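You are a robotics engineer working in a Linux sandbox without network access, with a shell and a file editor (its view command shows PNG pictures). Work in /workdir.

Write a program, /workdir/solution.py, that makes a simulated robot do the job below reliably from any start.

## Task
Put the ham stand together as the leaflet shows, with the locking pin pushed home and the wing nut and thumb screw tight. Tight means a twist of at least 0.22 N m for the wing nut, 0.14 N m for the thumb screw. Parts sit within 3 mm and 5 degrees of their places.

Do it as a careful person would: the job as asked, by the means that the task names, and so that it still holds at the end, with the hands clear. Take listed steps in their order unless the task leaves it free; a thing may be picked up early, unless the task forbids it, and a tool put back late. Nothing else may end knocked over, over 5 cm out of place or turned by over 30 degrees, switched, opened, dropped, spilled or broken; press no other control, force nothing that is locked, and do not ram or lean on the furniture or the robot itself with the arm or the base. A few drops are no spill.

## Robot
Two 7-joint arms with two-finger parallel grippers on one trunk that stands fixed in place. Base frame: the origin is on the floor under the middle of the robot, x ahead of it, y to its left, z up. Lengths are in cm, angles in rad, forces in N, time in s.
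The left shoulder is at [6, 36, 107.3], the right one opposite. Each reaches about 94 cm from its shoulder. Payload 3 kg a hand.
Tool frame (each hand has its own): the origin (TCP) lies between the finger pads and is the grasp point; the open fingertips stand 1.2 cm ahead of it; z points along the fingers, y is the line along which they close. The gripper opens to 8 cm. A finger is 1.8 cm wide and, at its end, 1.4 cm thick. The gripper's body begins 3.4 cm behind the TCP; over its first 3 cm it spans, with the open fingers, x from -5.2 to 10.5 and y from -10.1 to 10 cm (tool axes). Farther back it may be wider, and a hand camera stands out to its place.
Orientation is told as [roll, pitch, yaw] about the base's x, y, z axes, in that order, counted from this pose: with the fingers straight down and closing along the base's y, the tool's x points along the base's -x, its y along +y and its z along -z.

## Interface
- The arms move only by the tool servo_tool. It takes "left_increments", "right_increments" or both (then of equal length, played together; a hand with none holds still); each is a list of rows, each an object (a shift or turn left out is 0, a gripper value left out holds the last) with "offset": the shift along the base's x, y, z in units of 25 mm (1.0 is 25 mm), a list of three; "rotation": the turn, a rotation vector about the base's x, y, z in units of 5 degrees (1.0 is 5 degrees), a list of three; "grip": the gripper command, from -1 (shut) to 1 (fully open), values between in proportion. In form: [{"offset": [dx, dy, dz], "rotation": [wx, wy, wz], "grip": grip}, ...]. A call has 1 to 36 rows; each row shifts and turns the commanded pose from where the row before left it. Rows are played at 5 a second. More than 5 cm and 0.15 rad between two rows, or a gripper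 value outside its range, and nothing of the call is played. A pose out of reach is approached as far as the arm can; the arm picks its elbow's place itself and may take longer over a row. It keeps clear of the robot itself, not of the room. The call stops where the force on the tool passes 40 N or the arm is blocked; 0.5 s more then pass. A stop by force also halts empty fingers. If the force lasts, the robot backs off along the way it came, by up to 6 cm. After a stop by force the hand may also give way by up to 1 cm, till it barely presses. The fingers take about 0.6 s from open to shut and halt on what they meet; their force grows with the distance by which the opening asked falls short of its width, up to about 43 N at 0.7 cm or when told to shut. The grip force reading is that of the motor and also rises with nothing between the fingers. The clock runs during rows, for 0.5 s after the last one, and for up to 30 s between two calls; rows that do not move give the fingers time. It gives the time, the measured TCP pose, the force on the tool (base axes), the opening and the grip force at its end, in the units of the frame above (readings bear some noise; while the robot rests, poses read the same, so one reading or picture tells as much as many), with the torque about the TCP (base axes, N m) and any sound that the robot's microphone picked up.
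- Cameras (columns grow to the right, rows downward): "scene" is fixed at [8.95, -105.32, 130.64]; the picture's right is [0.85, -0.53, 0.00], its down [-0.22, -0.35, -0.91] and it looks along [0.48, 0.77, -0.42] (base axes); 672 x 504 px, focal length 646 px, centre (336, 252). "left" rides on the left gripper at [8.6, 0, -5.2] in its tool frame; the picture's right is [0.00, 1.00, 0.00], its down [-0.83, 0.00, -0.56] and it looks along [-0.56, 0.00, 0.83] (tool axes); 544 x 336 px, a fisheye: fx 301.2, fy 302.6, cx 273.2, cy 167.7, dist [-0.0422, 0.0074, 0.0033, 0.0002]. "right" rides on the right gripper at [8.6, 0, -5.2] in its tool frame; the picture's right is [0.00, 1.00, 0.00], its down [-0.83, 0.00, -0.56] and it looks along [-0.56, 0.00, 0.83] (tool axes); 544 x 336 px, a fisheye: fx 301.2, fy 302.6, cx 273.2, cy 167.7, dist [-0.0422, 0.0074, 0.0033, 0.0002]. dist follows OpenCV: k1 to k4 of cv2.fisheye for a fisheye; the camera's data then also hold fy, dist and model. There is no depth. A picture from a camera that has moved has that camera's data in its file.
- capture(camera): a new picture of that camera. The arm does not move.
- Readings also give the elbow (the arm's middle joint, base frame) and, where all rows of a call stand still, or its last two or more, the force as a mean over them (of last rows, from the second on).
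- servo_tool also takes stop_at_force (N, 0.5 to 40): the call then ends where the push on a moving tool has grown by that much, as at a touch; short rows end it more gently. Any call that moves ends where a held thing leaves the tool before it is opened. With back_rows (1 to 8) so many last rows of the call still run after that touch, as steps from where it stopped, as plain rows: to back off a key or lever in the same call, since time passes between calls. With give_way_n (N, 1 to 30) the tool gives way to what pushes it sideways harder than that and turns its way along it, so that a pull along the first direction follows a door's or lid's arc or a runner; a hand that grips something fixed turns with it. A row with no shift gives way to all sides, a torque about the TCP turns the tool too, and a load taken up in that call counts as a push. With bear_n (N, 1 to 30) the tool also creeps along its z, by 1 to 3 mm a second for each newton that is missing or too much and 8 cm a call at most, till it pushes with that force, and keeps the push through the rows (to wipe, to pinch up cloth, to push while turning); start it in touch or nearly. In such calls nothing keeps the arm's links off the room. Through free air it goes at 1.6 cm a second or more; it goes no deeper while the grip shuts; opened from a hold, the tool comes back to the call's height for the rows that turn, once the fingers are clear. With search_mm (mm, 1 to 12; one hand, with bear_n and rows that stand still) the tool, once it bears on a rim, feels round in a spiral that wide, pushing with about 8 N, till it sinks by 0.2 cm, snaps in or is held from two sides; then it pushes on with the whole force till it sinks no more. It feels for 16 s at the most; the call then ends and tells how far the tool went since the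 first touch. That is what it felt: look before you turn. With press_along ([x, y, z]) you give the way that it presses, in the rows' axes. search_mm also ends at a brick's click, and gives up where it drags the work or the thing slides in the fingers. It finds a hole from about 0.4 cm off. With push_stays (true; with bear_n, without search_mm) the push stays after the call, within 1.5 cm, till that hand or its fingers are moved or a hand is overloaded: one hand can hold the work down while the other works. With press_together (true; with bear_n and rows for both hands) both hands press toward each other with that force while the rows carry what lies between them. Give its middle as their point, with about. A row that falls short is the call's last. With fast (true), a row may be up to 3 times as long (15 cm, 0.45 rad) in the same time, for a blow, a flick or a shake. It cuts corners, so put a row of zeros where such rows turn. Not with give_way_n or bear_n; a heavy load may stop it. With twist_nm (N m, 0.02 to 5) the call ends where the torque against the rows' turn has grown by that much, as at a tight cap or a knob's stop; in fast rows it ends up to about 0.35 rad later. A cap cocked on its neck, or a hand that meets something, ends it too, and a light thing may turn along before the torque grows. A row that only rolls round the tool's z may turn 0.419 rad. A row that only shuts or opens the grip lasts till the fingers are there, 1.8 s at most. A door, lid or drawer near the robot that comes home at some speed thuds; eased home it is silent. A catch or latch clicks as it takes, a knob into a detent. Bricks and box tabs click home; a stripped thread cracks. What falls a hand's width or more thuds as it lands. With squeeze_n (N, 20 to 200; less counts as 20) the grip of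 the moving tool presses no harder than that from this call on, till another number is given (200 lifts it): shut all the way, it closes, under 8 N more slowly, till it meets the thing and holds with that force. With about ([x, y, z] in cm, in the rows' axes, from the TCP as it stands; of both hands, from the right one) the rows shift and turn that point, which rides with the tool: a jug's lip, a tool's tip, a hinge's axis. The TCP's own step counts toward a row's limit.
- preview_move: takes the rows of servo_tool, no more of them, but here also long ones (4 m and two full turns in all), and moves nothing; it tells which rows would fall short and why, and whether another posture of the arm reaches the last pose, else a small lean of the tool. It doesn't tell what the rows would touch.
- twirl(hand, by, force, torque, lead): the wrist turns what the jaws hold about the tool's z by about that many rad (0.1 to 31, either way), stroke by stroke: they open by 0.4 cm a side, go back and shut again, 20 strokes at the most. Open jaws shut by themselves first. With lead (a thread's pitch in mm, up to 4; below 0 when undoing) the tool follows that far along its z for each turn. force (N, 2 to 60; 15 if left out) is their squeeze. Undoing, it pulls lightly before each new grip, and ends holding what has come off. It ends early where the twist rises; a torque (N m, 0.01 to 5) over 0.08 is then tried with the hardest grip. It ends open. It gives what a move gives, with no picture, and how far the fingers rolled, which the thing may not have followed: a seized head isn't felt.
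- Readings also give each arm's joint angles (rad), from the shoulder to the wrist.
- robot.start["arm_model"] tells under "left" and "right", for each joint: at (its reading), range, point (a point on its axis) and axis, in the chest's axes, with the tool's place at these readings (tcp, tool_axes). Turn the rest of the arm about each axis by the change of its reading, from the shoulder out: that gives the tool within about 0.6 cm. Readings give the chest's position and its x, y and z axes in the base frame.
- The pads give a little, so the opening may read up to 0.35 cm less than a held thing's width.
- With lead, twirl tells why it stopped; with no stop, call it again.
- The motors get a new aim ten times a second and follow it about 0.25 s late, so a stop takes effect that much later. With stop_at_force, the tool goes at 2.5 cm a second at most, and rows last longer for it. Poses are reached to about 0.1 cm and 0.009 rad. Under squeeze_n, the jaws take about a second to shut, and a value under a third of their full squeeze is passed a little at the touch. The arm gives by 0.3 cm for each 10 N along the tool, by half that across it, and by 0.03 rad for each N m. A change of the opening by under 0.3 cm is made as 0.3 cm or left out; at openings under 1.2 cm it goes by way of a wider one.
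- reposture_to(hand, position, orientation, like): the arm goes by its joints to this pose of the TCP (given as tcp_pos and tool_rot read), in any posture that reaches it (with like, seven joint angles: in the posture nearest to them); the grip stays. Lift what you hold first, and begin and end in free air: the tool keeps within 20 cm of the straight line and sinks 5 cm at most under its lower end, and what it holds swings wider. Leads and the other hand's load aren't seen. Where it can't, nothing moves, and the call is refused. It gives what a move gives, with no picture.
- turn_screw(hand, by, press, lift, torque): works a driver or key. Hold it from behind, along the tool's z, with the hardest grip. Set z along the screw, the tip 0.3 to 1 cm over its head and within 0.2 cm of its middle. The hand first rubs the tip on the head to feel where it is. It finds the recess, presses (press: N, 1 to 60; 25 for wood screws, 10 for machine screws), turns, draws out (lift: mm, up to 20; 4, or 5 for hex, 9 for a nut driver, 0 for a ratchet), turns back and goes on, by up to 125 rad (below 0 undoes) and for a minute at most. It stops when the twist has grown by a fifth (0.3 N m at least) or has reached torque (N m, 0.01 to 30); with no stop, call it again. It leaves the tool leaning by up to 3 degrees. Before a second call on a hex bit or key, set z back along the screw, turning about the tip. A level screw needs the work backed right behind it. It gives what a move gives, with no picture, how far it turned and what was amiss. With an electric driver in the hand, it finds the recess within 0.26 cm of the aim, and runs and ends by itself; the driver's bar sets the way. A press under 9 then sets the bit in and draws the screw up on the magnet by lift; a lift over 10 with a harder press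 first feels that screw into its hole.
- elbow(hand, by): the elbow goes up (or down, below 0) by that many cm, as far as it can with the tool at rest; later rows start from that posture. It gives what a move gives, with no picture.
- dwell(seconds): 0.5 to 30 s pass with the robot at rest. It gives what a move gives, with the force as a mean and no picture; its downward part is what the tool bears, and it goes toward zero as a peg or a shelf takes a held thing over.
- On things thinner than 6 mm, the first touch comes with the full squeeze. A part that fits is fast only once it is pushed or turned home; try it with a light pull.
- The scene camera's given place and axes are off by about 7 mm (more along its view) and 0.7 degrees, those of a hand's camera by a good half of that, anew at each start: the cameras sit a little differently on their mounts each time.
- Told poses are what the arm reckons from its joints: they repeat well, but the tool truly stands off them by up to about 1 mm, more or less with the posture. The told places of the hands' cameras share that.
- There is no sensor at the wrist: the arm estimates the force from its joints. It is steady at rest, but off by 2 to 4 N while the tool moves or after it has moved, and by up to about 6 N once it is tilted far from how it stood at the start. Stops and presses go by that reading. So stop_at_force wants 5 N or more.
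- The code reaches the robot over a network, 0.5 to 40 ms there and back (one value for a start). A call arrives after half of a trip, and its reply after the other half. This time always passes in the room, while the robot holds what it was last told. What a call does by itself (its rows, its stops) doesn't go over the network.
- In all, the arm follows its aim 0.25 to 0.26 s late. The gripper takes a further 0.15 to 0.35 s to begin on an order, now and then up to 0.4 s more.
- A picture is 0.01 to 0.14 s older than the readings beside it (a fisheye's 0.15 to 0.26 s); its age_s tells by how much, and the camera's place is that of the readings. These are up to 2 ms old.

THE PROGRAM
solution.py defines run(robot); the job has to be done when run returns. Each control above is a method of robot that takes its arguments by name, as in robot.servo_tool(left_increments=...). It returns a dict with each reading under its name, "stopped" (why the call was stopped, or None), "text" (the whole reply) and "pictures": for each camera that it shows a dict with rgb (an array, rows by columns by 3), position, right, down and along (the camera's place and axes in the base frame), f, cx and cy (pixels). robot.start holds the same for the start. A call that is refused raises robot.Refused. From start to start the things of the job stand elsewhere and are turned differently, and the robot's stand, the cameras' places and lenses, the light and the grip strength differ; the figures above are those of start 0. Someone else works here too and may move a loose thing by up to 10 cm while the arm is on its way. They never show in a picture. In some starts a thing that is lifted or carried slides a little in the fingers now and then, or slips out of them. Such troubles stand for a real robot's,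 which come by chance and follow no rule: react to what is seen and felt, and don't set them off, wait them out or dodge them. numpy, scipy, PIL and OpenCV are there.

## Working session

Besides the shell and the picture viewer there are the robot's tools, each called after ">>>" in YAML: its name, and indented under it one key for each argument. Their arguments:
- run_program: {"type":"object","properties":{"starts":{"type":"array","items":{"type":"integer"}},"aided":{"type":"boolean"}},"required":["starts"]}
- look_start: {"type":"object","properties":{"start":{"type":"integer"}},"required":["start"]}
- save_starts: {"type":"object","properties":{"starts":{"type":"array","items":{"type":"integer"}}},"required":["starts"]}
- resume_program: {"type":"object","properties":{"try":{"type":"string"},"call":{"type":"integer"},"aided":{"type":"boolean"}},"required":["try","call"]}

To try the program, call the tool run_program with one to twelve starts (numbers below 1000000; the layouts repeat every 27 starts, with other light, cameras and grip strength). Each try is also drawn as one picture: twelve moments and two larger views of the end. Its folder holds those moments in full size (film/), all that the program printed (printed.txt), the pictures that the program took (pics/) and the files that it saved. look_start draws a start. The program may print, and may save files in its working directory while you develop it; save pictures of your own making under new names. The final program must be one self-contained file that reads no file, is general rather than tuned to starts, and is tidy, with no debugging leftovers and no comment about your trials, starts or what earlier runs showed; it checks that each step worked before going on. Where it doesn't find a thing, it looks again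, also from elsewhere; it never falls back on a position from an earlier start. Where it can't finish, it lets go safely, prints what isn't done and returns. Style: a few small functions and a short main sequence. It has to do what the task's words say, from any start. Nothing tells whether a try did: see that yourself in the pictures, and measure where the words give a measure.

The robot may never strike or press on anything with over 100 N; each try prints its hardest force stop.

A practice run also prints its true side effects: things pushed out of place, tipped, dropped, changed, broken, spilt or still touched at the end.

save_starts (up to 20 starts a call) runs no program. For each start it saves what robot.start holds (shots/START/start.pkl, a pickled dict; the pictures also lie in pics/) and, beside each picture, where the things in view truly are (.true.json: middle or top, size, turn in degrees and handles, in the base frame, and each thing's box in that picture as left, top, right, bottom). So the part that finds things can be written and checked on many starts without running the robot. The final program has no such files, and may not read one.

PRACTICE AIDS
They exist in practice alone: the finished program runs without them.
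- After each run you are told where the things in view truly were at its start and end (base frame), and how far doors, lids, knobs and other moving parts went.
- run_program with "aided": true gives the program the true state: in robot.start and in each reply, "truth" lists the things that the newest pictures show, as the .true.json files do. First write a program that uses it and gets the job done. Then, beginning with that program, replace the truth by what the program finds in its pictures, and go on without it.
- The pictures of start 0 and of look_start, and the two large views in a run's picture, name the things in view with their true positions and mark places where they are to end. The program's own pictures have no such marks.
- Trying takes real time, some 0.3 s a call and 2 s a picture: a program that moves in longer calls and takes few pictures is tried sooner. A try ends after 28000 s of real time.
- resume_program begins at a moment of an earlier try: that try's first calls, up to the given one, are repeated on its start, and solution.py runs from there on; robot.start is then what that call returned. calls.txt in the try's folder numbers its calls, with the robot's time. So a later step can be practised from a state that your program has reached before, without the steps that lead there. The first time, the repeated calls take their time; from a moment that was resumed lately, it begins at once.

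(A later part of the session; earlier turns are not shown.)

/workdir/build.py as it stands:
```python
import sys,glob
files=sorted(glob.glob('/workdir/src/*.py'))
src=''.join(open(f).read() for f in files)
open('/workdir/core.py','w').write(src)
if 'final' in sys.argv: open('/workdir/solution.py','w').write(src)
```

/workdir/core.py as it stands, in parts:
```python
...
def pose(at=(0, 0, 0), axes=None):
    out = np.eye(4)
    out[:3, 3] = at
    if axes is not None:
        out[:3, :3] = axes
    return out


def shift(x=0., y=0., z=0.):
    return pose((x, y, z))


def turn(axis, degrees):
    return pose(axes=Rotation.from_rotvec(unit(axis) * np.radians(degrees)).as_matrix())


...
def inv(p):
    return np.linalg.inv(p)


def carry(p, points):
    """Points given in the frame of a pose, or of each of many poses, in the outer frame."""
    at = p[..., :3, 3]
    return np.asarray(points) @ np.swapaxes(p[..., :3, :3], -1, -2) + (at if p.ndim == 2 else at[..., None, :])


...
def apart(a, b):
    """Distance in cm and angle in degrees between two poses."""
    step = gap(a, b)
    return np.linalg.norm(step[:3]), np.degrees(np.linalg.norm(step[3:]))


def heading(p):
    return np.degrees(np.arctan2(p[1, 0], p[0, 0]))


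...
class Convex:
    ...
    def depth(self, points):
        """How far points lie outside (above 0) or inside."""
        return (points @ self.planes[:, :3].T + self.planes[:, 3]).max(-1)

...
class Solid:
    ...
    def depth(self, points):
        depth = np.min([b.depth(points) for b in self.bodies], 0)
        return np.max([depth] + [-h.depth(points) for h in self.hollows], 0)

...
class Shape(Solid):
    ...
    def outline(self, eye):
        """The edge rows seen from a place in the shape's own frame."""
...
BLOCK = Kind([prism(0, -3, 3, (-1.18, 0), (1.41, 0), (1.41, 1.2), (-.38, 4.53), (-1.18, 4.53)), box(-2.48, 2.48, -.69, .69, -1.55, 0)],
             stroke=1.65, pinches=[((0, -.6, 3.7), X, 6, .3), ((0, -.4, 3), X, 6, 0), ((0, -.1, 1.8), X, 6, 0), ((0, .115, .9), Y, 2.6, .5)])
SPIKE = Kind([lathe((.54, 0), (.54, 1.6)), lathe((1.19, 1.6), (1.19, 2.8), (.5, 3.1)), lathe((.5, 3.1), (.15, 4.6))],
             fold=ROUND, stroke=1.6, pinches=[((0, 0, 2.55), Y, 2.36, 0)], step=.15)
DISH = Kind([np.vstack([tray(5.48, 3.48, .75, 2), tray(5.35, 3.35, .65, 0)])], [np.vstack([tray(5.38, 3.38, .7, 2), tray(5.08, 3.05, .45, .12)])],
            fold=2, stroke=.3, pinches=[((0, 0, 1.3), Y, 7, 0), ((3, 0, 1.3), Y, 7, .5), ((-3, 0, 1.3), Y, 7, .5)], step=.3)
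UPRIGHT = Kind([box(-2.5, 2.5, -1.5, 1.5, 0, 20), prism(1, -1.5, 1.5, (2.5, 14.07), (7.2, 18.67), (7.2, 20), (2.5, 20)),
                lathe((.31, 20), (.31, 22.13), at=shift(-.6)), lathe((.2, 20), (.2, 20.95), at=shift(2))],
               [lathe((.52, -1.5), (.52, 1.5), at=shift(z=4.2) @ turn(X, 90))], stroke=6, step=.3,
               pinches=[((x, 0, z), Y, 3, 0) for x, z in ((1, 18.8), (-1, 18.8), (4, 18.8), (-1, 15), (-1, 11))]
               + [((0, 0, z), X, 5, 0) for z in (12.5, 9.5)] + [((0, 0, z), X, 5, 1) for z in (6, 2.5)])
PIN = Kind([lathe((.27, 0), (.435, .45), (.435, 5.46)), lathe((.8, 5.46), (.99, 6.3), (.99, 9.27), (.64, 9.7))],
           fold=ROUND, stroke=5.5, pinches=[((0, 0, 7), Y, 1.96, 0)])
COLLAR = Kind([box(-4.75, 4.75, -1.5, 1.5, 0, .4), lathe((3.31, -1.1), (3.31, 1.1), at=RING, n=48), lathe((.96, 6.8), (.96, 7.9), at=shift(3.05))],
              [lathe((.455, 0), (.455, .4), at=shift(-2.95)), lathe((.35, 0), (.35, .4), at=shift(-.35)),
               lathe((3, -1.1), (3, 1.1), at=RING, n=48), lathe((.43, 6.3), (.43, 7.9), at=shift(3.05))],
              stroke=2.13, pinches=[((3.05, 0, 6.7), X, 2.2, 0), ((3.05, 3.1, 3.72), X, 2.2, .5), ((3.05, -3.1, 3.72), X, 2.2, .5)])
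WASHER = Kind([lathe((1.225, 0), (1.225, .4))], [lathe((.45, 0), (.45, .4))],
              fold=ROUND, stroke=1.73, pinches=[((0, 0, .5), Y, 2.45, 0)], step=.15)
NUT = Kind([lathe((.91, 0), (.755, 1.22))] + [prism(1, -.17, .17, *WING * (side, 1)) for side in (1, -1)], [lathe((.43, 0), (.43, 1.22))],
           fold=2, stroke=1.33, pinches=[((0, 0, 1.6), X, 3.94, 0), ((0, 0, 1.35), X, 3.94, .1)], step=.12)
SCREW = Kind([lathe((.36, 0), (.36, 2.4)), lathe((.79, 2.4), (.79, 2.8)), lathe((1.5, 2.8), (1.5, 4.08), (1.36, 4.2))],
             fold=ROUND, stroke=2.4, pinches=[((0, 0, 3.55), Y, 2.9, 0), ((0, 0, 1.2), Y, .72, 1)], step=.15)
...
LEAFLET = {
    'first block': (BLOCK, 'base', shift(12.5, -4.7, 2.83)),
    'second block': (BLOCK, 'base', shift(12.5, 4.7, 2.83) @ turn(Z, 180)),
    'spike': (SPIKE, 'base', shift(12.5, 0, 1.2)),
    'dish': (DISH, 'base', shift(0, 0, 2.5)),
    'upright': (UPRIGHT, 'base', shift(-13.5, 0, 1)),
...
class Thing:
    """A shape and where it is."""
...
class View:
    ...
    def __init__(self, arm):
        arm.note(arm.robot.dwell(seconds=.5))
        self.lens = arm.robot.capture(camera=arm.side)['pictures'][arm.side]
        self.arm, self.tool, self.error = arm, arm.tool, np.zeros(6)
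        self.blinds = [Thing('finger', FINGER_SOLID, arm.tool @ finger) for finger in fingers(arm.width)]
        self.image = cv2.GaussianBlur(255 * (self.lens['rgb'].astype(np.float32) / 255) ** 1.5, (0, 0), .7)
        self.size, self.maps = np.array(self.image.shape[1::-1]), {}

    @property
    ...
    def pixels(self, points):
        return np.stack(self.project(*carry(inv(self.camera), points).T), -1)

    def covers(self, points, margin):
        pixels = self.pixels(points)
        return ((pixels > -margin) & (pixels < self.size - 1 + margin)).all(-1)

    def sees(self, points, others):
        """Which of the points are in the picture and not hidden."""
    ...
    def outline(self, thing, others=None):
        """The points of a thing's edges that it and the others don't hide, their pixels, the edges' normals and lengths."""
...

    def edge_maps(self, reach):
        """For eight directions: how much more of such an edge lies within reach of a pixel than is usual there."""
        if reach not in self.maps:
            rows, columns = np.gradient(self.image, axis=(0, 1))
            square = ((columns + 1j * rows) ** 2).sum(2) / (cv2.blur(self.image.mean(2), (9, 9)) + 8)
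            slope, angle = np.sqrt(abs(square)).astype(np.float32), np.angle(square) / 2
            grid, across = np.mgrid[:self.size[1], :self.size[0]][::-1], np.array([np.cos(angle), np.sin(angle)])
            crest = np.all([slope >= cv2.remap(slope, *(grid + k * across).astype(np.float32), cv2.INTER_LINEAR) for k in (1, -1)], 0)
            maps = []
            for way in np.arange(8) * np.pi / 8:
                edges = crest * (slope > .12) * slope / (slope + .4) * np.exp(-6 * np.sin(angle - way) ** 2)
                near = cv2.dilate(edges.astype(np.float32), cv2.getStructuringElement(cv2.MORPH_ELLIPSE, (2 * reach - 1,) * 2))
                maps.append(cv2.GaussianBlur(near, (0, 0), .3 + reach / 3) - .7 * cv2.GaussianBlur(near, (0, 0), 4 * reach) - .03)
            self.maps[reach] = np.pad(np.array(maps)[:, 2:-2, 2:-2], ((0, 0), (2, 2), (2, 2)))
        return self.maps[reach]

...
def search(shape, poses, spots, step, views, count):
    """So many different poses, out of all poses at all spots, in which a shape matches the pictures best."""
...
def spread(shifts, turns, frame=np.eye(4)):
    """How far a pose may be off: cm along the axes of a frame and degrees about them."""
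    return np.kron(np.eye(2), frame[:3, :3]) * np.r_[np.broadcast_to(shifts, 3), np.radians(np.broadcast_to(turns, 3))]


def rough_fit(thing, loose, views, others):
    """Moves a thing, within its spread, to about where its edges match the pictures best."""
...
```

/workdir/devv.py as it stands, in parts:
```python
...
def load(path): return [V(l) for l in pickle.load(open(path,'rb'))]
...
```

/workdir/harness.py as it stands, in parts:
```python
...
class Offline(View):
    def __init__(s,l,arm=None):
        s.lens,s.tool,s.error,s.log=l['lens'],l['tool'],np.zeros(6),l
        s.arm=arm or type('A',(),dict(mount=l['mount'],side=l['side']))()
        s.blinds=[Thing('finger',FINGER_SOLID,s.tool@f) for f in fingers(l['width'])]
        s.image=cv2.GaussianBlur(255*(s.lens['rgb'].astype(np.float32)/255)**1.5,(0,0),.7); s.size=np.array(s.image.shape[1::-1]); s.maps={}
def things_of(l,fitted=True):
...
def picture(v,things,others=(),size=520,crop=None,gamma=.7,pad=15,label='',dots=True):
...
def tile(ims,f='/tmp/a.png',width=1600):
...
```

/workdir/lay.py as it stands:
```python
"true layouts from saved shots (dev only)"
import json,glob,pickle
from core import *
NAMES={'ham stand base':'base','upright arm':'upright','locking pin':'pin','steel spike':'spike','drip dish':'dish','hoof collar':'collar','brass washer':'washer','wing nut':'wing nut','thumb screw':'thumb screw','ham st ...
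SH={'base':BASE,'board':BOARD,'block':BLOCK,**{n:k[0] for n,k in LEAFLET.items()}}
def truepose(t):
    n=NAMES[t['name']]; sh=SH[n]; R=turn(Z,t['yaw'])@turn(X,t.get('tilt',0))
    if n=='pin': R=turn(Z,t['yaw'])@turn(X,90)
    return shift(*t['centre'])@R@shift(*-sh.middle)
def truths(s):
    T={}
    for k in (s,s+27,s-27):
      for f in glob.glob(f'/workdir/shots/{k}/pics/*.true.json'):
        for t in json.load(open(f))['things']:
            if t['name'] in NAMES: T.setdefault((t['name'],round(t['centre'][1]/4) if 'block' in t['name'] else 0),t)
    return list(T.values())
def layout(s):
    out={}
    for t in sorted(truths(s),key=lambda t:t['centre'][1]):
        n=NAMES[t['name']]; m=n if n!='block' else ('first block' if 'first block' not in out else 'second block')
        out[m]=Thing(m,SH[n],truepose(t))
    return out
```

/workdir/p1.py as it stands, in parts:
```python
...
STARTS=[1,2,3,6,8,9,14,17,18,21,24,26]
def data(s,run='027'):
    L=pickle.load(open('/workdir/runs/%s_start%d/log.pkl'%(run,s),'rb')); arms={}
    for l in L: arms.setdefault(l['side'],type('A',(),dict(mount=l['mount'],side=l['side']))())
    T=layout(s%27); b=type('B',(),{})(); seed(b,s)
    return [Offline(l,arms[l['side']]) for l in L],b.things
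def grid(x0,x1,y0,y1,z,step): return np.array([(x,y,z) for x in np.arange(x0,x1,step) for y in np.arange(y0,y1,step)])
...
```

```bash
cd /workdir; cat > /tmp/x.py <<'E'
import sys; sys.path.insert(0,'/workdir')
from harness import *
from lay import truths
for n in LEAFLET:
    seen={}
    for s in range(27):
        T=layout(s)
        if n not in T: continue
        p=inv(T['board'].pose)@T[n].pose
        key=(*p[:3,3].round(1),round(heading(p)),round(np.degrees(np.arccos(p[2,2].clip(-1,1)))))
        seen.setdefault(tuple(float(k) for k in key),[]).append(s)
    print(n); 
    for k,v in seen.items(): print('   ',k,v)
for k in (BLOCK,SPIKE,DISH,UPRIGHT,PIN,COLLAR,WASHER,NUT,SCREW): print(round(k.radius,1),len(k.grasps),[(r[2,:3].round(2).tolist(),round(r[2,3],2)) for r in k.rests])
E
python /tmp/x.py
```

```text
first block
    (12.5, 9.8, 2.1, 0.0, 0.0) [0, 1, 2, 3, 4, 5, 6, 7, 8, 9, 10, 11, 12, 13, 14, 15, 16, 17, 18, 19, 20, 21, 22, 23, 24, 25, 26]
second block
    (4.5, 9.8, 2.1, 0.0, 0.0) [0, 1, 2, 3, 4, 5, 6, 7, 8, 9, 10, 11, 12, 13, 14, 15, 16, 17, 18, 19, 20, 21, 22, 23, 24, 25, 26]
spike
    (14.5, 3.0, 0.6, 0.0, 0.0) [0, 1, 2, 3, 4, 5, 6, 7, 8, 9, 10, 11, 12, 13, 14, 15, 16, 18, 19, 20, 21, 22, 23, 25, 26]
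    (15.7, -13.4, 0.0, -148.0, 0.0) [17]
    (17.5, -13.5, 0.0, 38.0, 0.0) [24]
dish
    (-10.5, -7.8, 1.4, 0.0, 0.0) [0, 2, 3, 4, 7, 8, 10, 11, 12, 13, 15, 16, 17, 18, 19, 21, 23, 24, 26]
    (-3.4, -9.1, 1.4, -176.0, 0.0) [1]
    (-7.1, -11.6, 1.4, -167.0, 0.0) [5]
    (-12.1, -12.0, 1.4, 4.0, 0.0) [6]
    (-10.5, -12.0, 1.4, -171.0, 0.0) [9]
    (-8.3, -10.5, 1.4, 97.0, 0.0) [14]
    (-5.4, -11.8, 1.4, -167.0, 0.0) [20]
    (-4.7, -10.6, 1.4, -92.0, 0.0) [22]
    (-9.6, -10.6, 1.4, 9.0, 0.0) [25]
upright
    (-12.4, 8.5, 1.3, 0.0, 0.0) [0, 1, 3, 4, 5, 7, 9, 10, 11, 12, 14, 15, 16, 17, 18, 19, 20, 22, 23, 25, 26]
    (-5.3, 12.0, 1.3, -166.0, 0.0) [2]
    (-11.1, 14.0, 5.2, 172.0, 90.0) [6]
    (-4.1, 8.3, 1.3, 134.0, 0.0) [8]
    (-5.4, 9.4, 1.3, 169.0, 0.0) [13]
    (-13.8, 2.9, 1.3, 76.0, 0.0) [21]
    (-4.1, 9.1, 1.3, -177.0, 0.0) [24]
pin
    (5.0, -1.1, 3.2, 0.0, 90.0) [0, 1, 7, 15, 16, 18, 22, 25, 26]
    (5.0, -1.0, 3.2, 0.0, 90.0) [2, 3, 4, 5, 6, 8, 9, 10, 11, 12, 13, 14, 17, 19, 20, 21, 23, 24]
collar
    (-4.5, 0.5, 1.3, 0.0, 0.0) [0, 1, 2, 3, 4, 5, 7, 8, 10, 11, 13, 14, 15, 16, 17, 18, 19, 22, 23, 25, 26]
    (-4.8, 2.1, 1.3, -92.0, 0.0) [6]
    (-12.8, 0.0, 1.3, -59.0, 0.0) [9]
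    (-10.2, 0.9, 1.3, -5.0, 0.0) [12]
    (-9.4, 0.9, 1.3, 8.0, 0.0) [20]
    (-4.6, 0.5, 1.3, 0.0, 0.0) [21]
    (-4.3, 1.6, 1.3, 3.0, 0.0) [24]
washer
    (10.8, -8.0, 2.2, 0.0, 0.0) [0, 1, 2, 3, 4, 5, 6, 7, 8, 9, 10, 11, 12, 13, 14, 15, 16, 17, 18, 19, 20, 22, 23, 24, 25, 26]
    (10.7, -8.0, 2.2, 0.0, 0.0) [21]
wing nut
    (6.8, 4.2, 2.6, 178.0, 118.0) [0]
    (-13.9, 3.1, 2.6, 95.0, 118.0) [1]
    (12.1, -13.6, 1.1, -89.0, 90.0) [2]
    (11.3, -13.7, 0.9, 107.0, 82.0) [3]
    (10.3, -12.5, 2.6, -176.0, 118.0) [4]
    (6.5, 4.6, 2.6, 47.0, 118.0) [5]
    (6.1, 0.7, 2.6, -175.0, 118.0) [6]
    (-2.1, 9.2, 2.6, -98.0, 118.0) [7]
    (3.5, 4.5, 2.6, -94.0, 118.0) [8]
    (-0.5, -8.5, 1.4, 90.0, 0.0) [9, 10, 23, 24]
    (10.1, 5.6, 2.6, -50.0, 118.0) [11]
    (8.7, 2.6, 2.6, 160.0, 118.0) [12]
    (10.8, -1.6, 2.6, -85.0, 118.0) [13]
    (7.7, -13.2, 2.1, -11.0, 147.0) [14]
    (0.6, -5.5, 2.6, -27.0, 118.0) [15]
    (-1.1, -5.2, 2.6, -23.0, 118.0) [16]
    (12.6, 4.0, 2.6, -98.0, 118.0) [17]
    (1.0, -13.7, 1.1, -94.0, 88.0) [18]
    (8.2, 3.6, 2.6, 76.0, 118.0) [19]
    (5.5, 4.1, 2.6, -112.0, 118.0) [20]
    (-5.9, 13.9, 0.9, 175.0, 97.0) [21]
    (-1.0, 9.4, 2.6, -99.0, 118.0) [22]
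    (1.0, -10.8, 2.6, 91.0, 118.0) [25]
    (0.9, -8.8, 2.6, -41.0, 118.0) [26]
thumb screw
    (14.5, -3.5, 0.4, 0.0, 0.0) [0, 1, 2, 3, 4, 5, 6, 7, 9, 11, 12, 13, 15, 16, 17, 18, 19, 20, 21, 22, 23, 24, 25]
    (30.8, -11.1, 0.3, -96.0, 69.0) [8]
    (20.9, -12.4, 1.6, -57.0, 94.0) [10]
    (18.2, -12.6, 1.8, -69.0, 96.0) [14]
    (16.9, -13.4, 2.0, -100.0, 99.0) [26]
4.5 493 [([1.0, 0.0, 0.0], np.float64(3.0)), ([0.0, 1.0, 0.0], np.float64(1.18)), ([0.0, 0.0, 1.0], np.float64(1.55)), ([0.0, -0.88, -0.47], np.float64(1.81)), ([-1.0, 0.0, 0.0], np.float64(3.0))]
2.4 72 [([0.0, 1.0, 0.0], np.float64(1.18)), ([0.0, 0.0, 1.0], np.float64(0.0)), ([-0.0, 0.0, -1.0], np.float64(4.6))]
6.3 151 [([1.0, 0.0, 0.06], np.float64(5.33)), ([0.0, 1.0, 0.06], np.float64(3.33)), ([0.0, 0.0, 1.0], np.float64(0.0)), ([-0.0, 0.0, -1.0], np.float64(2.0))]
12.2 504 [([1.0, 0.0, 0.0], np.float64(2.5)), ([0.0, 1.0, 0.0], np.float64(1.5)), ([0.0, 0.0, 1.0], np.float64(0.0)), ([0.0, -1.0, 0.0], np.float64(1.5)), ([-0.26, 0.07, -0.96], np.float64(21.24)), ([-0.97, 0.0, 0.24], np.float64(2.42))]
4.9 64 [([0.0, 1.0, 0.0], np.float64(0.98)), ([0.0, 0.0, 1.0], np.float64(0.0)), ([-0.0, 0.0, -1.0], np.float64(9.7))]
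6.4 254 [([0.74, 0.0, -0.67], np.float64(3.78)), ([0.59, 0.53, -0.62], np.float64(3.82)), ([0.59, -0.53, -0.62], np.float64(3.82)), ([0.48, -0.76, -0.44], np.float64(3.59)), ([0.0, 0.83, 0.55], np.float64(1.25)), ([0.0, 0.0, 1.0], np.float64(0.0)), ([0.0, -0.83, 0.55], np.float64(1.25)), ([-1.0, 0.0, -0.09], np.float64(4.77))]
1.2 72 [([0.0, 1.0, 0.0], np.float64(1.21)), ([0.0, 0.0, 1.0], np.float64(0.0)), ([-0.0, 0.0, -1.0], np.float64(0.4))]
2.2 144 [([0.24, 0.96, -0.13], np.float64(0.9)), ([0.24, -0.96, -0.13], np.float64(0.9)), ([0.0, 0.99, -0.12], np.float64(0.9)), ([0.0, 0.0, 1.0], np.float64(0.0)), ([-0.0, 0.0, -1.0], np.float64(2.28))]
2.5 111 [([0.0, 1.0, 0.0], np.float64(1.49)), ([0.0, 0.93, 0.37], np.float64(0.33)), ([0.0, 0.0, 1.0], np.float64(0.0)), ([-0.0, 0.0, -1.0], np.float64(4.2))]
```

```bash
cd /workdir; cat > p3.py <<'E'
from p1 import *
def cal(s):
    V,T=data(s); P,M=pickle.load(open('/tmp/cal%d.pkl'%s,'rb')); V[0].arm.mount,V[1].arm.mount=M
    return V,T,{n:Thing(n,SH[n],p) for n,p in zip(('board','base'),P)}
NUT.rests=[np.eye(4),shift(0,0,1.25)@turn(X,118.9)@shift(0,0,0)]
NUT.rests[1]=shift(*-carry(NUT.rests[1],NUT.centre)[:2],-carry(NUT.rests[1],NUT.corners)[:,2].min())@NUT.rests[1]
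def spots(K,step,area):
    g=carry(K['board'].pose,grid(*area,0,step))
    for t,h in((K['board'],1.4),(K['base'],2.8)):
        g[t.shape.depth(carry(inv(t.pose),g)+.3*Z)<0,2]+=h
    return g
def poses(kind,step):
    return [turn(Z,a)@r for r in kind.rests for f in [kind.fold if abs(r[2,2])>.99 else 1] for a in np.linspace(0,360/f,max(1,int(6.3*kind.radius/step/f)*(f<ROUND)),endpoint=False)]
if __name__=='__main__':
 for s in map(int,sys.argv[2:]) if sys.argv[2:] else STARTS:
  V,T,K=cal(s); V=V[2:]
  for n in sys.argv[1].split(','):
    kind=LEAFLET[n][0]; step=min(1.,kind.radius/4); t0=time.time()
    c=search(kind,poses(kind,step),spots(K,step,(-24,36,-17,19)),step,V,6); t1=time.time(); r=[]
    for p in c:
        t=Thing(n,kind,p); sp=spread((step,step,.1),(3,3,np.degrees(step/kind.radius))); rough_fit(t,sp,V,K.values()); sc=fit({t:sp},V,K.values())[0]; r.append('%.2f(%.1f)'%(sc,np.linalg.norm(t.middle-T[n].middle)))
    print(s,n,'%.0fs %.0fs'%(t1-t0,time.time()-t1),*r,flush=True)
E
(python p3.py "wing nut" > /tmp/o1 &  python p3.py "thumb screw,spike" 1 8 14 17 24 26 > /tmp/o2; wait); cat /tmp/o1 /tmp/o2
```

```text
1 wing nut 6s 5s 0.54(0.1) 0.29(26.6) 0.34(26.3) 0.27(27.1) 0.27(26.3) 0.28(26.1)
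2 wing nut 6s 9s 0.40(0.5) 0.23(16.9) 0.28(17.0) 0.29(0.5) 0.28(5.7) 0.30(1.2)
3 wing nut 6s 4s 0.27(5.5) 0.33(0.5) 0.26(0.7) 0.23(5.1) 0.28(1.1) 0.29(19.8)
6 wing nut 6s 3s 0.42(0.1) 0.23(8.3) 0.25(11.2) 0.21(8.5) 0.29(10.8) 0.24(8.6)
8 wing nut 6s 1s 0.38(0.1) 0.29(15.1) 0.37(15.0) 0.21(18.1) 0.21(0.6) 0.29(26.7)
9 wing nut 6s 4s 0.62(0.0) 0.30(11.9) 0.30(30.5) 0.31(11.5) 0.27(33.6) 0.28(34.1)
14 wing nut 6s 3s 0.31(0.7) 0.24(11.9) 0.23(17.9) 0.28(6.3) 0.18(28.0) 0.29(8.5)
17 wing nut 6s 2s 0.49(0.1) 0.26(1.1) 0.26(3.2) 0.25(12.0) 0.30(12.3) 0.23(2.4)
18 wing nut 5s 3s 0.24(21.8) 0.26(21.8) 0.28(21.9) 0.31(31.1) 0.29(33.9) 0.26(22.0)
21 wing nut 7s 4s 0.40(0.2) 0.32(28.3) 0.27(23.6) 0.32(28.7) 0.31(28.5) 0.23(28.8)
24 wing nut 5s 1s 0.66(0.1) 0.21(17.2) 0.28(12.0) 0.29(19.0) 0.25(10.9) 0.66(0.1)
26 wing nut 6s 1s 0.49(0.0) 0.38(10.9) 0.28(18.6) 0.24(10.6) 0.25(10.8) 0.25(19.3)
1 thumb screw 7s 4s 0.28(6.6) 0.26(7.2) 0.25(7.7) 0.28(7.4) 0.27(2.6) 0.31(6.3)
1 spike 3s 4s 0.29(0.7) 0.26(0.2) 0.25(6.9) 0.50(0.2) 0.30(12.0) 0.28(1.1)
8 thumb screw 7s 5s 0.46(0.1) 0.27(20.0) 0.33(0.4) 0.26(1.2) 0.29(1.6) 0.28(16.4)
8 spike 3s 3s 0.25(19.3) 0.24(11.9) 0.28(11.3) 0.24(10.4) 0.22(5.6) 0.28(20.8)
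14 thumb screw 7s 2s 0.53(0.0) 0.30(16.4) 0.35(0.9) 0.39(2.7) 0.30(10.1) 0.29(14.8)
14 spike 2s 2s 0.33(17.4) 0.25(0.4) 0.29(6.6) 0.21(11.1) 0.29(17.7) 0.31(0.9)
17 thumb screw 7s 3s 0.22(7.2) 0.26(5.9) 0.19(1.1) 0.23(6.8) 0.21(7.2) 0.25(7.0)
17 spike 3s 2s 0.24(9.9) 0.28(16.5) 0.21(17.0) 0.56(0.1) 0.27(17.7) 0.28(7.3)
24 thumb screw 7s 2s 0.25(18.7) 0.32(10.8) 0.23(18.0) 0.23(15.5) 0.24(2.4) 0.27(5.9)
24 spike 2s 2s 0.61(0.1) 0.28(10.8) 0.27(23.1) 0.24(24.5) 0.32(16.6) 0.21(16.8)
26 thumb screw 7s 4s 0.29(16.0) 0.50(0.1) 0.40(2.7) 0.25(16.4) 0.26(16.8) 0.37(2.8)
26 spike 3s 6s 0.36(17.5) 0.28(0.2) 0.27(0.7) 0.33(0.5) 0.31(17.8) 0.28(6.6)
```

```bash
cd /workdir; cat > p4.py <<'E'
from p3 import *
from scipy.spatial import cKDTree
from PIL import Image
def oddness(sp,views,things):
    votes=np.full((len(views),len(sp)),np.nan)
    for row,v in zip(votes,views):
        seen=v.sees(sp,things); u=v.pixels(sp[seen]).round().astype(int); c=np.log(v.image[u[:,1],u[:,0]]+10); c=np.c_[c.mean(1),3*(c-c.mean(1,keepdims=True))]
        if len(c)>300: row[seen]=cKDTree(c[::5]).query(c,[len(c)//150])[0][:,0]
    return np.nansum(np.minimum(votes,.6),0)/(np.isfinite(votes).sum(0)+.5)
if __name__=='__main__':
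  ims=[]
  for s in STARTS:
    V,T,K=cal(s); K.update({n:T[n] for n in T if n in('upright','collar','dish','pin','washer','first block','second block')})
    sp=spots(K,.25,(-24,36,-16,19))+.7*Z; t0=time.time(); o=oddness(sp,V,K.values()); print(time.time()-t0)
    a=(o.reshape(240,-1).T[::-1]/.6*255).clip(0,255).astype(np.uint8); a=cv2.cvtColor(cv2.resize(a,None,fx=2.2,fy=2.2),cv2.COLOR_GRAY2RGB)
    for n in('wing nut','spike','thumb screw'):
        p=carry(inv(K['board'].pose),T[n].middle); cv2.circle(a,(int((p[0]+24)*8.8),int((19-p[1])*8.8)),24,(0,255,0),1)
    cv2.putText(a,str(s),(5,15),0,.5,(255,0,0)); ims.append(Image.fromarray(a))
  tile(ims)
E
python p4.py
```

```text
4.249143362045288
4.187124252319336
4.396881341934204
3.948131561279297
3.67759370803833
4.294727087020874
3.7332897186279297
3.6648247241973877
4.190572500228882
4.288463115692139
3.727778196334839
4.3432393074035645
```

View /tmp/a.png

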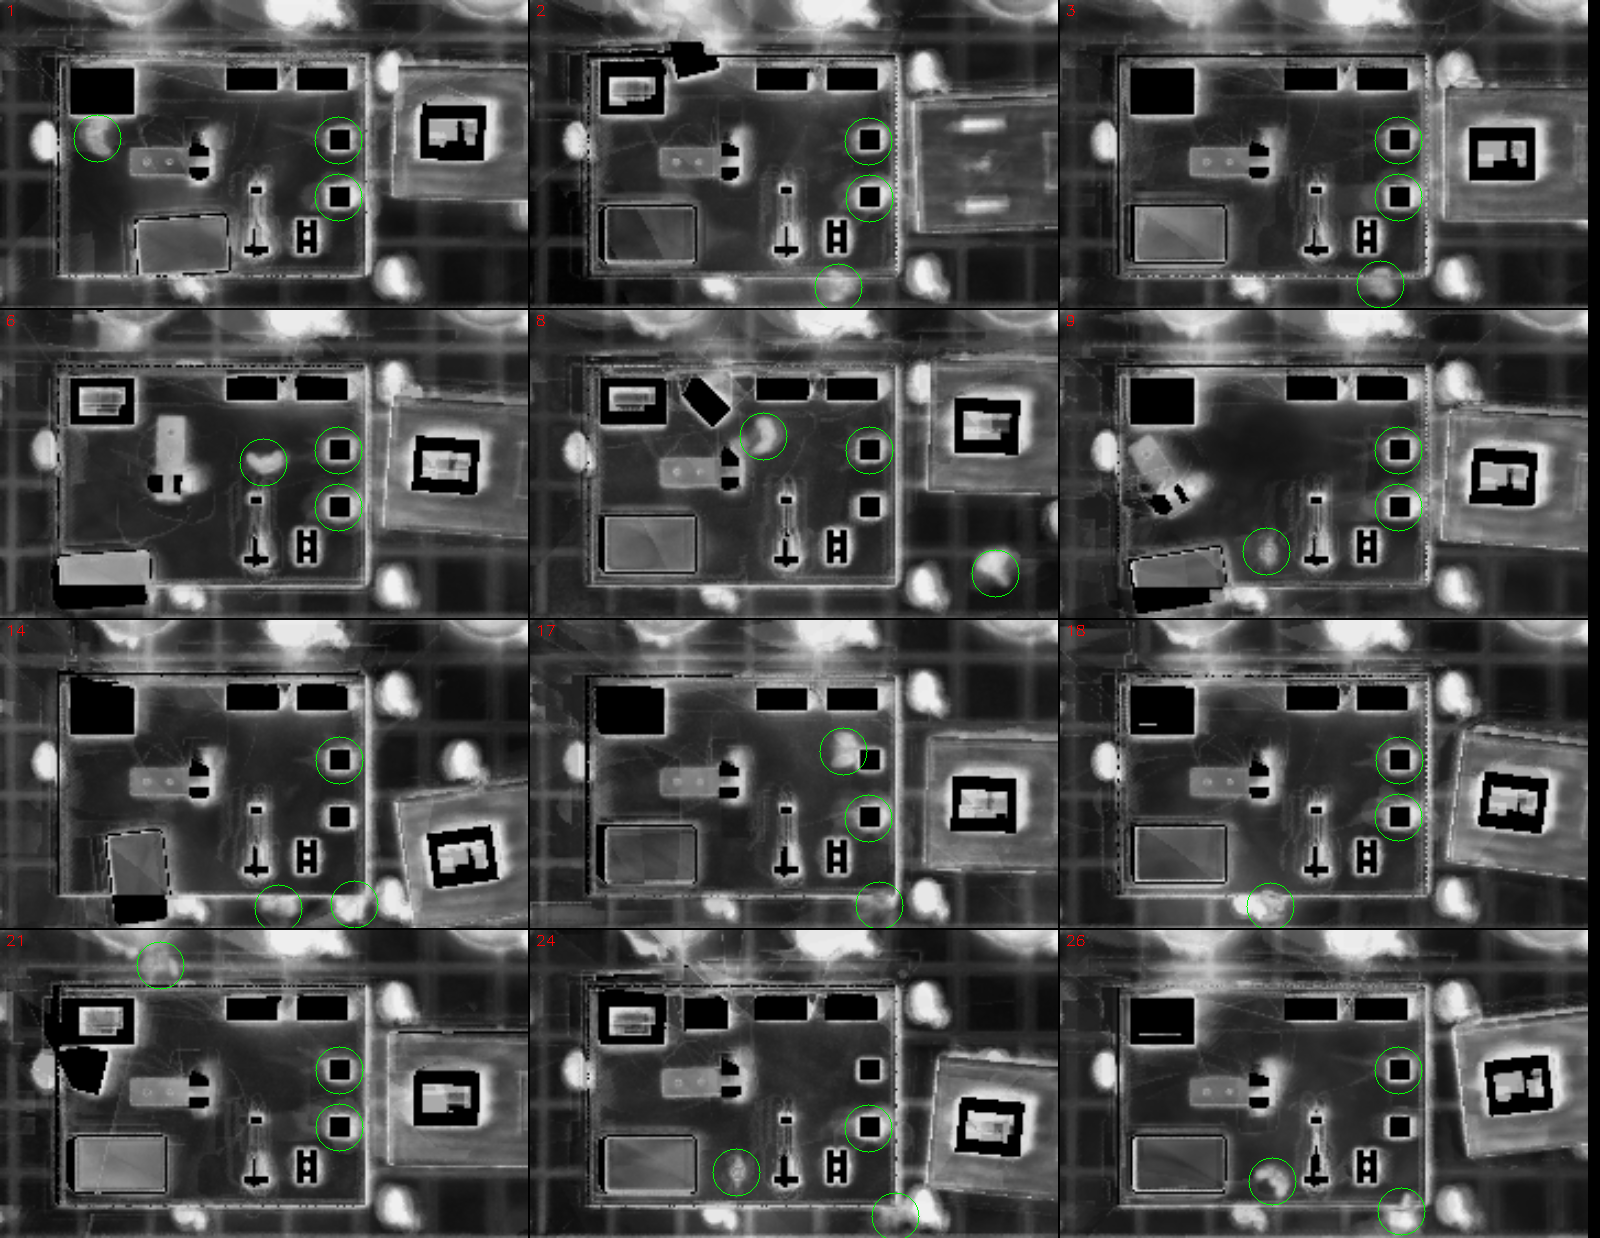

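```bash
cd /workdir; python - <<'E'
import re
s=open('src/d_see.py').read()
s=s.replace("""        self.size, self.maps = np.array(self.image.shape[1::-1]), {}
""","""        self.size = np.array(self.image.shape[1::-1])
        self.discount([])
""")
s=s.replace("""    def edge_maps(self, reach):""","""    def discount(self, things):
        \"\"\"Leaves what these things cover out of the edge maps; of a wide slab, only its rim.\"\"\"
        self.maps, self.covered = {}, np.zeros(self.size[::-1], np.uint8)
        for thing in things + self.blinds:
            for body in thing.shape.bodies:
                corners = carry(thing.pose, body.hull.points)
                if body.hull.area > 1000:
                    _, pixels, normals, lengths = self.outline(thing, [])
                    ends = pixels[:, None] + (lengths[:, None] * normals[:, ::-1] * (1, -1))[:, None] * [[-.5], [.5]]
                    cv2.polylines(self.covered, ends.round().astype(np.int32), False, 1, 2)
                elif self.covers(corners, 20).any():
                    rim = cv2.convexHull(self.pixels(corners).round().astype(np.int32))
                    cv2.polylines(cv2.fillConvexPoly(self.covered, rim, 1), [rim], True, 1, 2)

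    def edge_maps(self, reach):""")
s=s.replace("""            maps = []
            for way""","""            maps, crest = [], crest & (self.covered == 0)
            for way""")
s=s.replace("""np.pad(np.array(maps)[:, 2:-2, 2:-2],""","""np.pad((np.array(maps) * (self.covered == 0))[:, 2:-2, 2:-2],""")
open('src/d_see.py','w').write(s)
s=open('harness.py').read()
s=s.replace("s.maps={}","s.discount([])")
open('harness.py','w').write(s)
s=open('p3.py').read()
s=s.replace("t0=time.time()\n    c=search","t0=time.time(); K.update({m:T[m] for m in list(LEAFLET) if m in T and m!=n and (m not in('wing nut','spike','thumb screw') or T[m].pose[2,2]>.99 and T[m].pose[2,3]>80.2 and m!='wing nut')}); K.pop(n,0); [v.discount(list(K.values())) for v in V]\n    c=search")
open('p3.py','w').write(s)
E
python build.py; (python p3.py "wing nut" > /tmp/o1 &  python p3.py "thumb screw,spike" 8 14 17 24 26 > /tmp/o2; wait); cat /tmp/o1 /tmp/o2
```

```text
1 wing nut 6s 2s 0.55(0.1) 0.32(40.2) 0.22(1.2) 0.23(1.2) 0.27(0.6) 0.27(1.0)
2 wing nut 7s 4s 0.40(0.5) 0.29(1.6) 0.31(1.6) 0.30(0.6) 0.36(0.4) 0.28(0.8)
3 wing nut 6s 2s 0.26(0.8) 0.26(0.6) 0.31(0.4) 0.26(1.4) 0.23(1.3) 0.34(0.7)
6 wing nut 6s 3s 0.42(0.1) 0.23(0.6) 0.28(23.9) 0.21(0.6) 0.19(1.3) 0.24(21.6)
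8 wing nut 6s 2s 0.41(0.1) 0.40(0.1) 0.29(26.7) 0.22(0.9) 0.20(1.1) 0.24(13.1)
9 wing nut 6s 3s 0.62(0.0) 0.61(0.0) 0.30(30.5) 0.27(33.6) 0.28(34.1) 0.27(31.5)
14 wing nut 5s 4s 0.32(0.6) 0.27(26.9) 0.23(28.2) 0.18(28.0) 0.30(25.2) 0.29(0.4)
17 wing nut 6s 5s 0.49(0.1) 0.25(1.1) 0.23(1.9) 0.21(1.5) 0.26(12.6) 0.22(0.8)
18 wing nut 6s 1s 0.31(31.1) 0.31(0.5) 0.30(33.9) 0.27(32.9) 0.32(28.4) 0.32(30.7)
21 wing nut 6s 1s 0.43(0.2) 0.26(29.6) 0.32(1.4) 0.27(0.7) 0.14(18.1) 0.16(17.9)
24 wing nut 5s 1s 0.68(0.1) 0.51(0.1) 0.22(1.4) 0.24(1.0) 0.25(1.1) 0.22(1.0)
26 wing nut 5s 1s 0.49(0.0) 0.23(1.2) 0.32(16.4) 0.31(27.6) 0.30(27.7) 0.29(14.9)
8 thumb screw 8s 2s 0.46(0.1) 0.33(0.4) 0.22(31.5) 0.26(1.2) 0.22(31.9) 0.29(1.7)
8 spike 5s 3s 0.25(12.1) 0.26(19.2) 0.28(20.8) 0.22(11.7) 0.23(18.7) 0.24(12.7)
14 thumb screw 8s 3s 0.53(0.0) 0.38(2.7) 0.28(15.2) 0.36(0.6) 0.25(22.4) 0.35(1.2)
14 spike 4s 3s 0.34(17.3) 0.25(28.8) 0.27(27.0) 0.28(17.8) 0.29(17.7) 0.25(17.1)
17 thumb screw 7s 2s 0.20(8.3) 0.22(8.5) 0.21(7.8) 0.19(20.4) 0.22(7.6) 0.23(8.3)
17 spike 4s 2s 0.21(18.5) 0.27(17.7) 0.55(0.1) 0.22(17.3) 0.23(18.2) 0.18(28.7)
24 thumb screw 7s 3s 0.27(15.8) 0.32(10.8) 0.31(11.2) 0.30(12.0) 0.28(12.5) 0.28(13.5)
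24 spike 4s 2s 0.61(0.1) 0.25(18.4) 0.24(18.7) 0.21(19.1) 0.24(7.6) 0.22(17.3)
26 thumb screw 7s 2s 0.50(0.2) 0.40(2.7) 0.38(2.8) 0.31(2.5) 0.32(2.1) 0.33(1.0)
26 spike 5s 2s 0.36(17.5) 0.32(17.7) 0.31(17.7) 0.31(17.4) 0.20(18.6) 0.30(18.0)
```

```bash
cd /workdir; cat > p5.py <<'E'
from p3 import *
HOLD={'first block':shift(12.5,9.8,2.1),'second block':shift(4.5,9.8,2.1),'spike':shift(14.5,3,.6),'upright':shift(-12.4,8.5,1.35),'pin':shift(5,-1.05,3.2)@turn(X,90),'washer':shift(10.8,-8,2.2),'thumb screw':shift(14.5,-3.5,.4)}
for s in STARTS:
    V,T,K=cal(s); out=[]
    for n,p in HOLD.items():
        t=Thing(n,SH[n],K['board'].pose@p); sc=fit({t:spread((.1,.1,.05),1)},V[2:],K.values())[0]; there=apart(t.pose,T[n].pose)[0]<1
        out.append('%s %.2f%s'%(n[:3],sc,'(%.2f)'%np.linalg.norm(t.middle-T[n].middle) if there else ' ABSENT'))
        if there: K[n]=t
    print(s,*out,flush=True)
    for n in('upright','dish','collar'):
        if n in K: continue
        kind=SH[n]; step=min(1.2,kind.radius/6); t0=time.time(); [v.discount(list(K.values())) for v in V]
        c=search(kind,poses(kind,step),spots(K,step,(-24,36,-17,19)),step,V[:6],3); t1=time.time(); r=[]; [v.discount([]) for v in V]; best=0
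        for p in c:
            t=Thing(n,kind,p); sp=spread((step,step,.1),(1,1,np.degrees(step/kind.radius))); rough_fit(t,sp,V[2:],K.values()); sc=fit({t:sp},V[2:],K.values())[0]; r.append('%.2f(%.2f %.0f)'%(sc,np.linalg.norm(t.middle-T[n].middle),apart(t.pose,T[n].pose)[1]))
            if sc>best: best,b=sc,t
        K[n]=b; print('    ',n,'%.0fs %.0fs'%(t1-t0,time.time()-t1),*r,flush=True)
E
python p5.py
```

```text
1 fir 0.59(0.03) sec 0.59(0.02) spi 0.56(0.03) upr 0.66(0.08) pin 0.46(0.03) was 0.53(0.05) thu 0.51(0.04)
     dish 8s 2s 0.60(0.05 180) 0.23(35.11 180) 0.27(6.72 180)
     collar 62s 3s 0.61(0.11 0) 0.23(23.55 133) 0.22(21.65 158)
2 fir 0.61(0.04) sec 0.63(0.06) spi 0.54(0.02) upr 0.19 ABSENT pin 0.46(0.08) was 0.56(0.08) thu 0.50(0.01)
     upright 40s 2s 0.61(0.14 1) 0.55(4.66 179) 0.60(0.09 1)
     dish 7s 2s 0.62(0.02 180) 0.35(2.69 180) 0.23(37.96 180)
     collar 60s 2s 0.56(0.15 0) 0.22(23.57 134) 0.33(0.27 57)
3 fir 0.56(0.05) sec 0.55(0.06) spi 0.53(0.06) upr 0.59(0.04) pin 0.48(0.14) was 0.58(0.06) thu 0.45(0.06)
     dish 7s 2s 0.51(0.14 179) 0.27(38.19 180) 0.38(2.95 180)
     collar 56s 2s 0.53(0.10 0) 0.20(24.65 128) 0.29(0.19 57)
6 fir 0.55(0.04) sec 0.51(0.06) spi 0.52(0.07) upr 0.14 ABSENT pin 0.46(0.15) was 0.52(0.06) thu 0.47(0.09)
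     upright 51s 2s 0.36(39.94 102) 0.36(35.25 179) 0.34(45.41 125)
     dish 11s 3s 0.27(38.93 176) 0.20(47.45 176) 0.23(38.18 179)
     collar 82s 4s 0.55(0.11 0) 0.39(6.19 180) 0.21(22.67 137)
8 fir 0.55(0.06) sec 0.59(0.06) spi 0.52(0.04) upr 0.15 ABSENT pin 0.46(0.11) was 0.53(0.03) thu 0.20 ABSENT
     upright 54s 3s 0.50(0.18 1) 0.39(4.72 179) 0.23(13.51 122)
     dish 9s 2s 0.45(0.10 180) 0.35(2.88 180) 0.23(38.50 176)
     collar 80s 3s 0.54(0.12 0) 0.22(24.31 129) 0.23(22.84 163)
9 fir 0.60(0.06) sec 0.62(0.07) spi 0.56(0.06) upr 0.67(0.06) pin 0.49(0.10) was 0.59(0.04) thu 0.51(0.05)
     dish 10s 3s 0.62(0.13 179) 0.52(1.49 179) 0.19(37.86 179)
Still running in the background as job /tmp/bash_jobs.1000/87509dfaa064 (pid 5082).
```

```bash
cd /workdir; kill -- -5082 2>/dev/null; tail -22 /tmp/bash_jobs.1000/87509dfaa064/stdout; python - <<'E'
import sys; sys.path.insert(0,'/workdir')
from harness import *
for s in range(27):
    T=layout(s); b=T['base'].pose; print(s,T['board'].pose[:2,3],b[:2,3].round(1),round(heading(b)),'socket',carry(b,(-13.5,0,0))[:2].round(1))
E
```

```text
1 fir 0.59(0.03) sec 0.59(0.02) spi 0.56(0.03) upr 0.66(0.08) pin 0.46(0.03) was 0.53(0.05) thu 0.51(0.04)
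     dish 8s 2s 0.60(0.05 180) 0.23(35.11 180) 0.27(6.72 180)
     collar 62s 3s 0.61(0.11 0) 0.23(23.55 133) 0.22(21.65 158)
2 fir 0.61(0.04) sec 0.63(0.06) spi 0.54(0.02) upr 0.19 ABSENT pin 0.46(0.08) was 0.56(0.08) thu 0.50(0.01)
     upright 40s 2s 0.61(0.14 1) 0.55(4.66 179) 0.60(0.09 1)
     dish 7s 2s 0.62(0.02 180) 0.35(2.69 180) 0.23(37.96 180)
     collar 60s 2s 0.56(0.15 0) 0.22(23.57 134) 0.33(0.27 57)
3 fir 0.56(0.05) sec 0.55(0.06) spi 0.53(0.06) upr 0.59(0.04) pin 0.48(0.14) was 0.58(0.06) thu 0.45(0.06)
     dish 7s 2s 0.51(0.14 179) 0.27(38.19 180) 0.38(2.95 180)
     collar 56s 2s 0.53(0.10 0) 0.20(24.65 128) 0.29(0.19 57)
6 fir 0.55(0.04) sec 0.51(0.06) spi 0.52(0.07) upr 0.14 ABSENT pin 0.46(0.15) was 0.52(0.06) thu 0.47(0.09)
     upright 51s 2s 0.36(39.94 102) 0.36(35.25 179) 0.34(45.41 125)
     dish 11s 3s 0.27(38.93 176) 0.20(47.45 176) 0.23(38.18 179)
     collar 82s 4s 0.55(0.11 0) 0.39(6.19 180) 0.21(22.67 137)
8 fir 0.55(0.06) sec 0.59(0.06) spi 0.52(0.04) upr 0.15 ABSENT pin 0.46(0.11) was 0.53(0.03) thu 0.20 ABSENT
     upright 54s 3s 0.50(0.18 1) 0.39(4.72 179) 0.23(13.51 122)
     dish 9s 2s 0.45(0.10 180) 0.35(2.88 180) 0.23(38.50 176)
     collar 80s 3s 0.54(0.12 0) 0.22(24.31 129) 0.23(22.84 163)
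9 fir 0.60(0.06) sec 0.62(0.07) spi 0.56(0.06) upr 0.67(0.06) pin 0.49(0.10) was 0.59(0.04) thu 0.51(0.05)
     dish 10s 3s 0.62(0.13 179) 0.52(1.49 179) 0.19(37.86 179)
0 [66.5 27. ] [ 63.9 -13.6] -86 socket [63.  -0.1]
1 [66.5  7. ] [ 69.8 -33.8] -92 socket [ 70.3 -20.3]
2 [66.5 22. ] [ 67.2 -17.8] 92 socket [ 67.7 -31.3]
3 [71.5 12. ] [ 72.8 -27.6] -90 socket [ 72.8 -14.1]
4 [66.5 27. ] [ 60.  -12.5] 91 socket [ 60.2 -26. ]
5 [71.5 17. ] [ 69.1 -25.3] -89 socket [ 68.9 -11.8]
6 [71.5 17. ] [ 71.8 -23. ] -94 socket [72.7 -9.5]
7 [71.5  7. ] [ 70.4 -34.4] -98 socket [ 72.3 -21. ]
8 [66.5 22. ] [ 71.8 -19.3] -91 socket [72.  -5.8]
9 [71.5 12. ] [ 70.5 -27.8] -94 socket [ 71.4 -14.3]
10 [71.5 27. ] [ 72.8 -15. ] -91 socket [73.  -1.5]
11 [71.5 17. ] [ 69.9 -24.1] -97 socket [ 71.5 -10.7]
12 [76.5 22. ] [ 74.7 -20.3] -89 socket [74.5 -6.8]
13 [66.5 27. ] [ 65.3 -13.1] -96 socket [66.7  0.3]
14 [71.5 12. ] [ 65.4 -29.8] -82 socket [ 63.5 -16.4]
15 [71.5 12. ] [ 71.3 -28.9] -86 socket [ 70.4 -15.4]
16 [71.5 17. ] [ 72.3 -22.9] -90 socket [72.3 -9.4]
17 [71.5 27. ] [ 69. -14.] -92 socket [69.5 -0.5]
18 [66.5 12. ] [ 62.9 -28.7] -97 socket [ 64.5 -15.3]
19 [76.5 22. ] [ 76.6 -18.6] -92 socket [77.1 -5.1]
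20 [66.5  7. ] [ 63.6 -33.5] -81 socket [ 61.5 -20.2]
21 [71.5 27. ] [ 71.  -13.1] -91 socket [71.2  0.4]
22 [66.5 27. ] [ 68.6 -13.3] 104 socket [ 71.9 -26.4]
23 [76.5 22. ] [ 73.5 -18.5] -94 socket [74.4 -5. ]
24 [66.5 17. ] [ 61.7 -24.6] -96 socket [ 63.1 -11.2]
25 [66.5 12. ] [ 72.  -28.9] 90 socket [ 72.  -42.4]
26 [71.5  7. ] [ 74.3 -34.4] -83 socket [ 72.7 -21. ]
```

```bash
cd /workdir; cat > /tmp/x.py <<'E'
import sys; sys.path.insert(0,'/workdir')
from p1 import *
ims=[]
for s in (2,1,6):
    V,T=data(s); ims+=[picture(V[i],[],[],520,dots=False,label='%d:%d'%(s,i),gamma=.8) for i in ((1,7,8) if s!=6 else (0,2,5))]
tile(ims)
E
python /tmp/x.py
```

```text
(no output)
```

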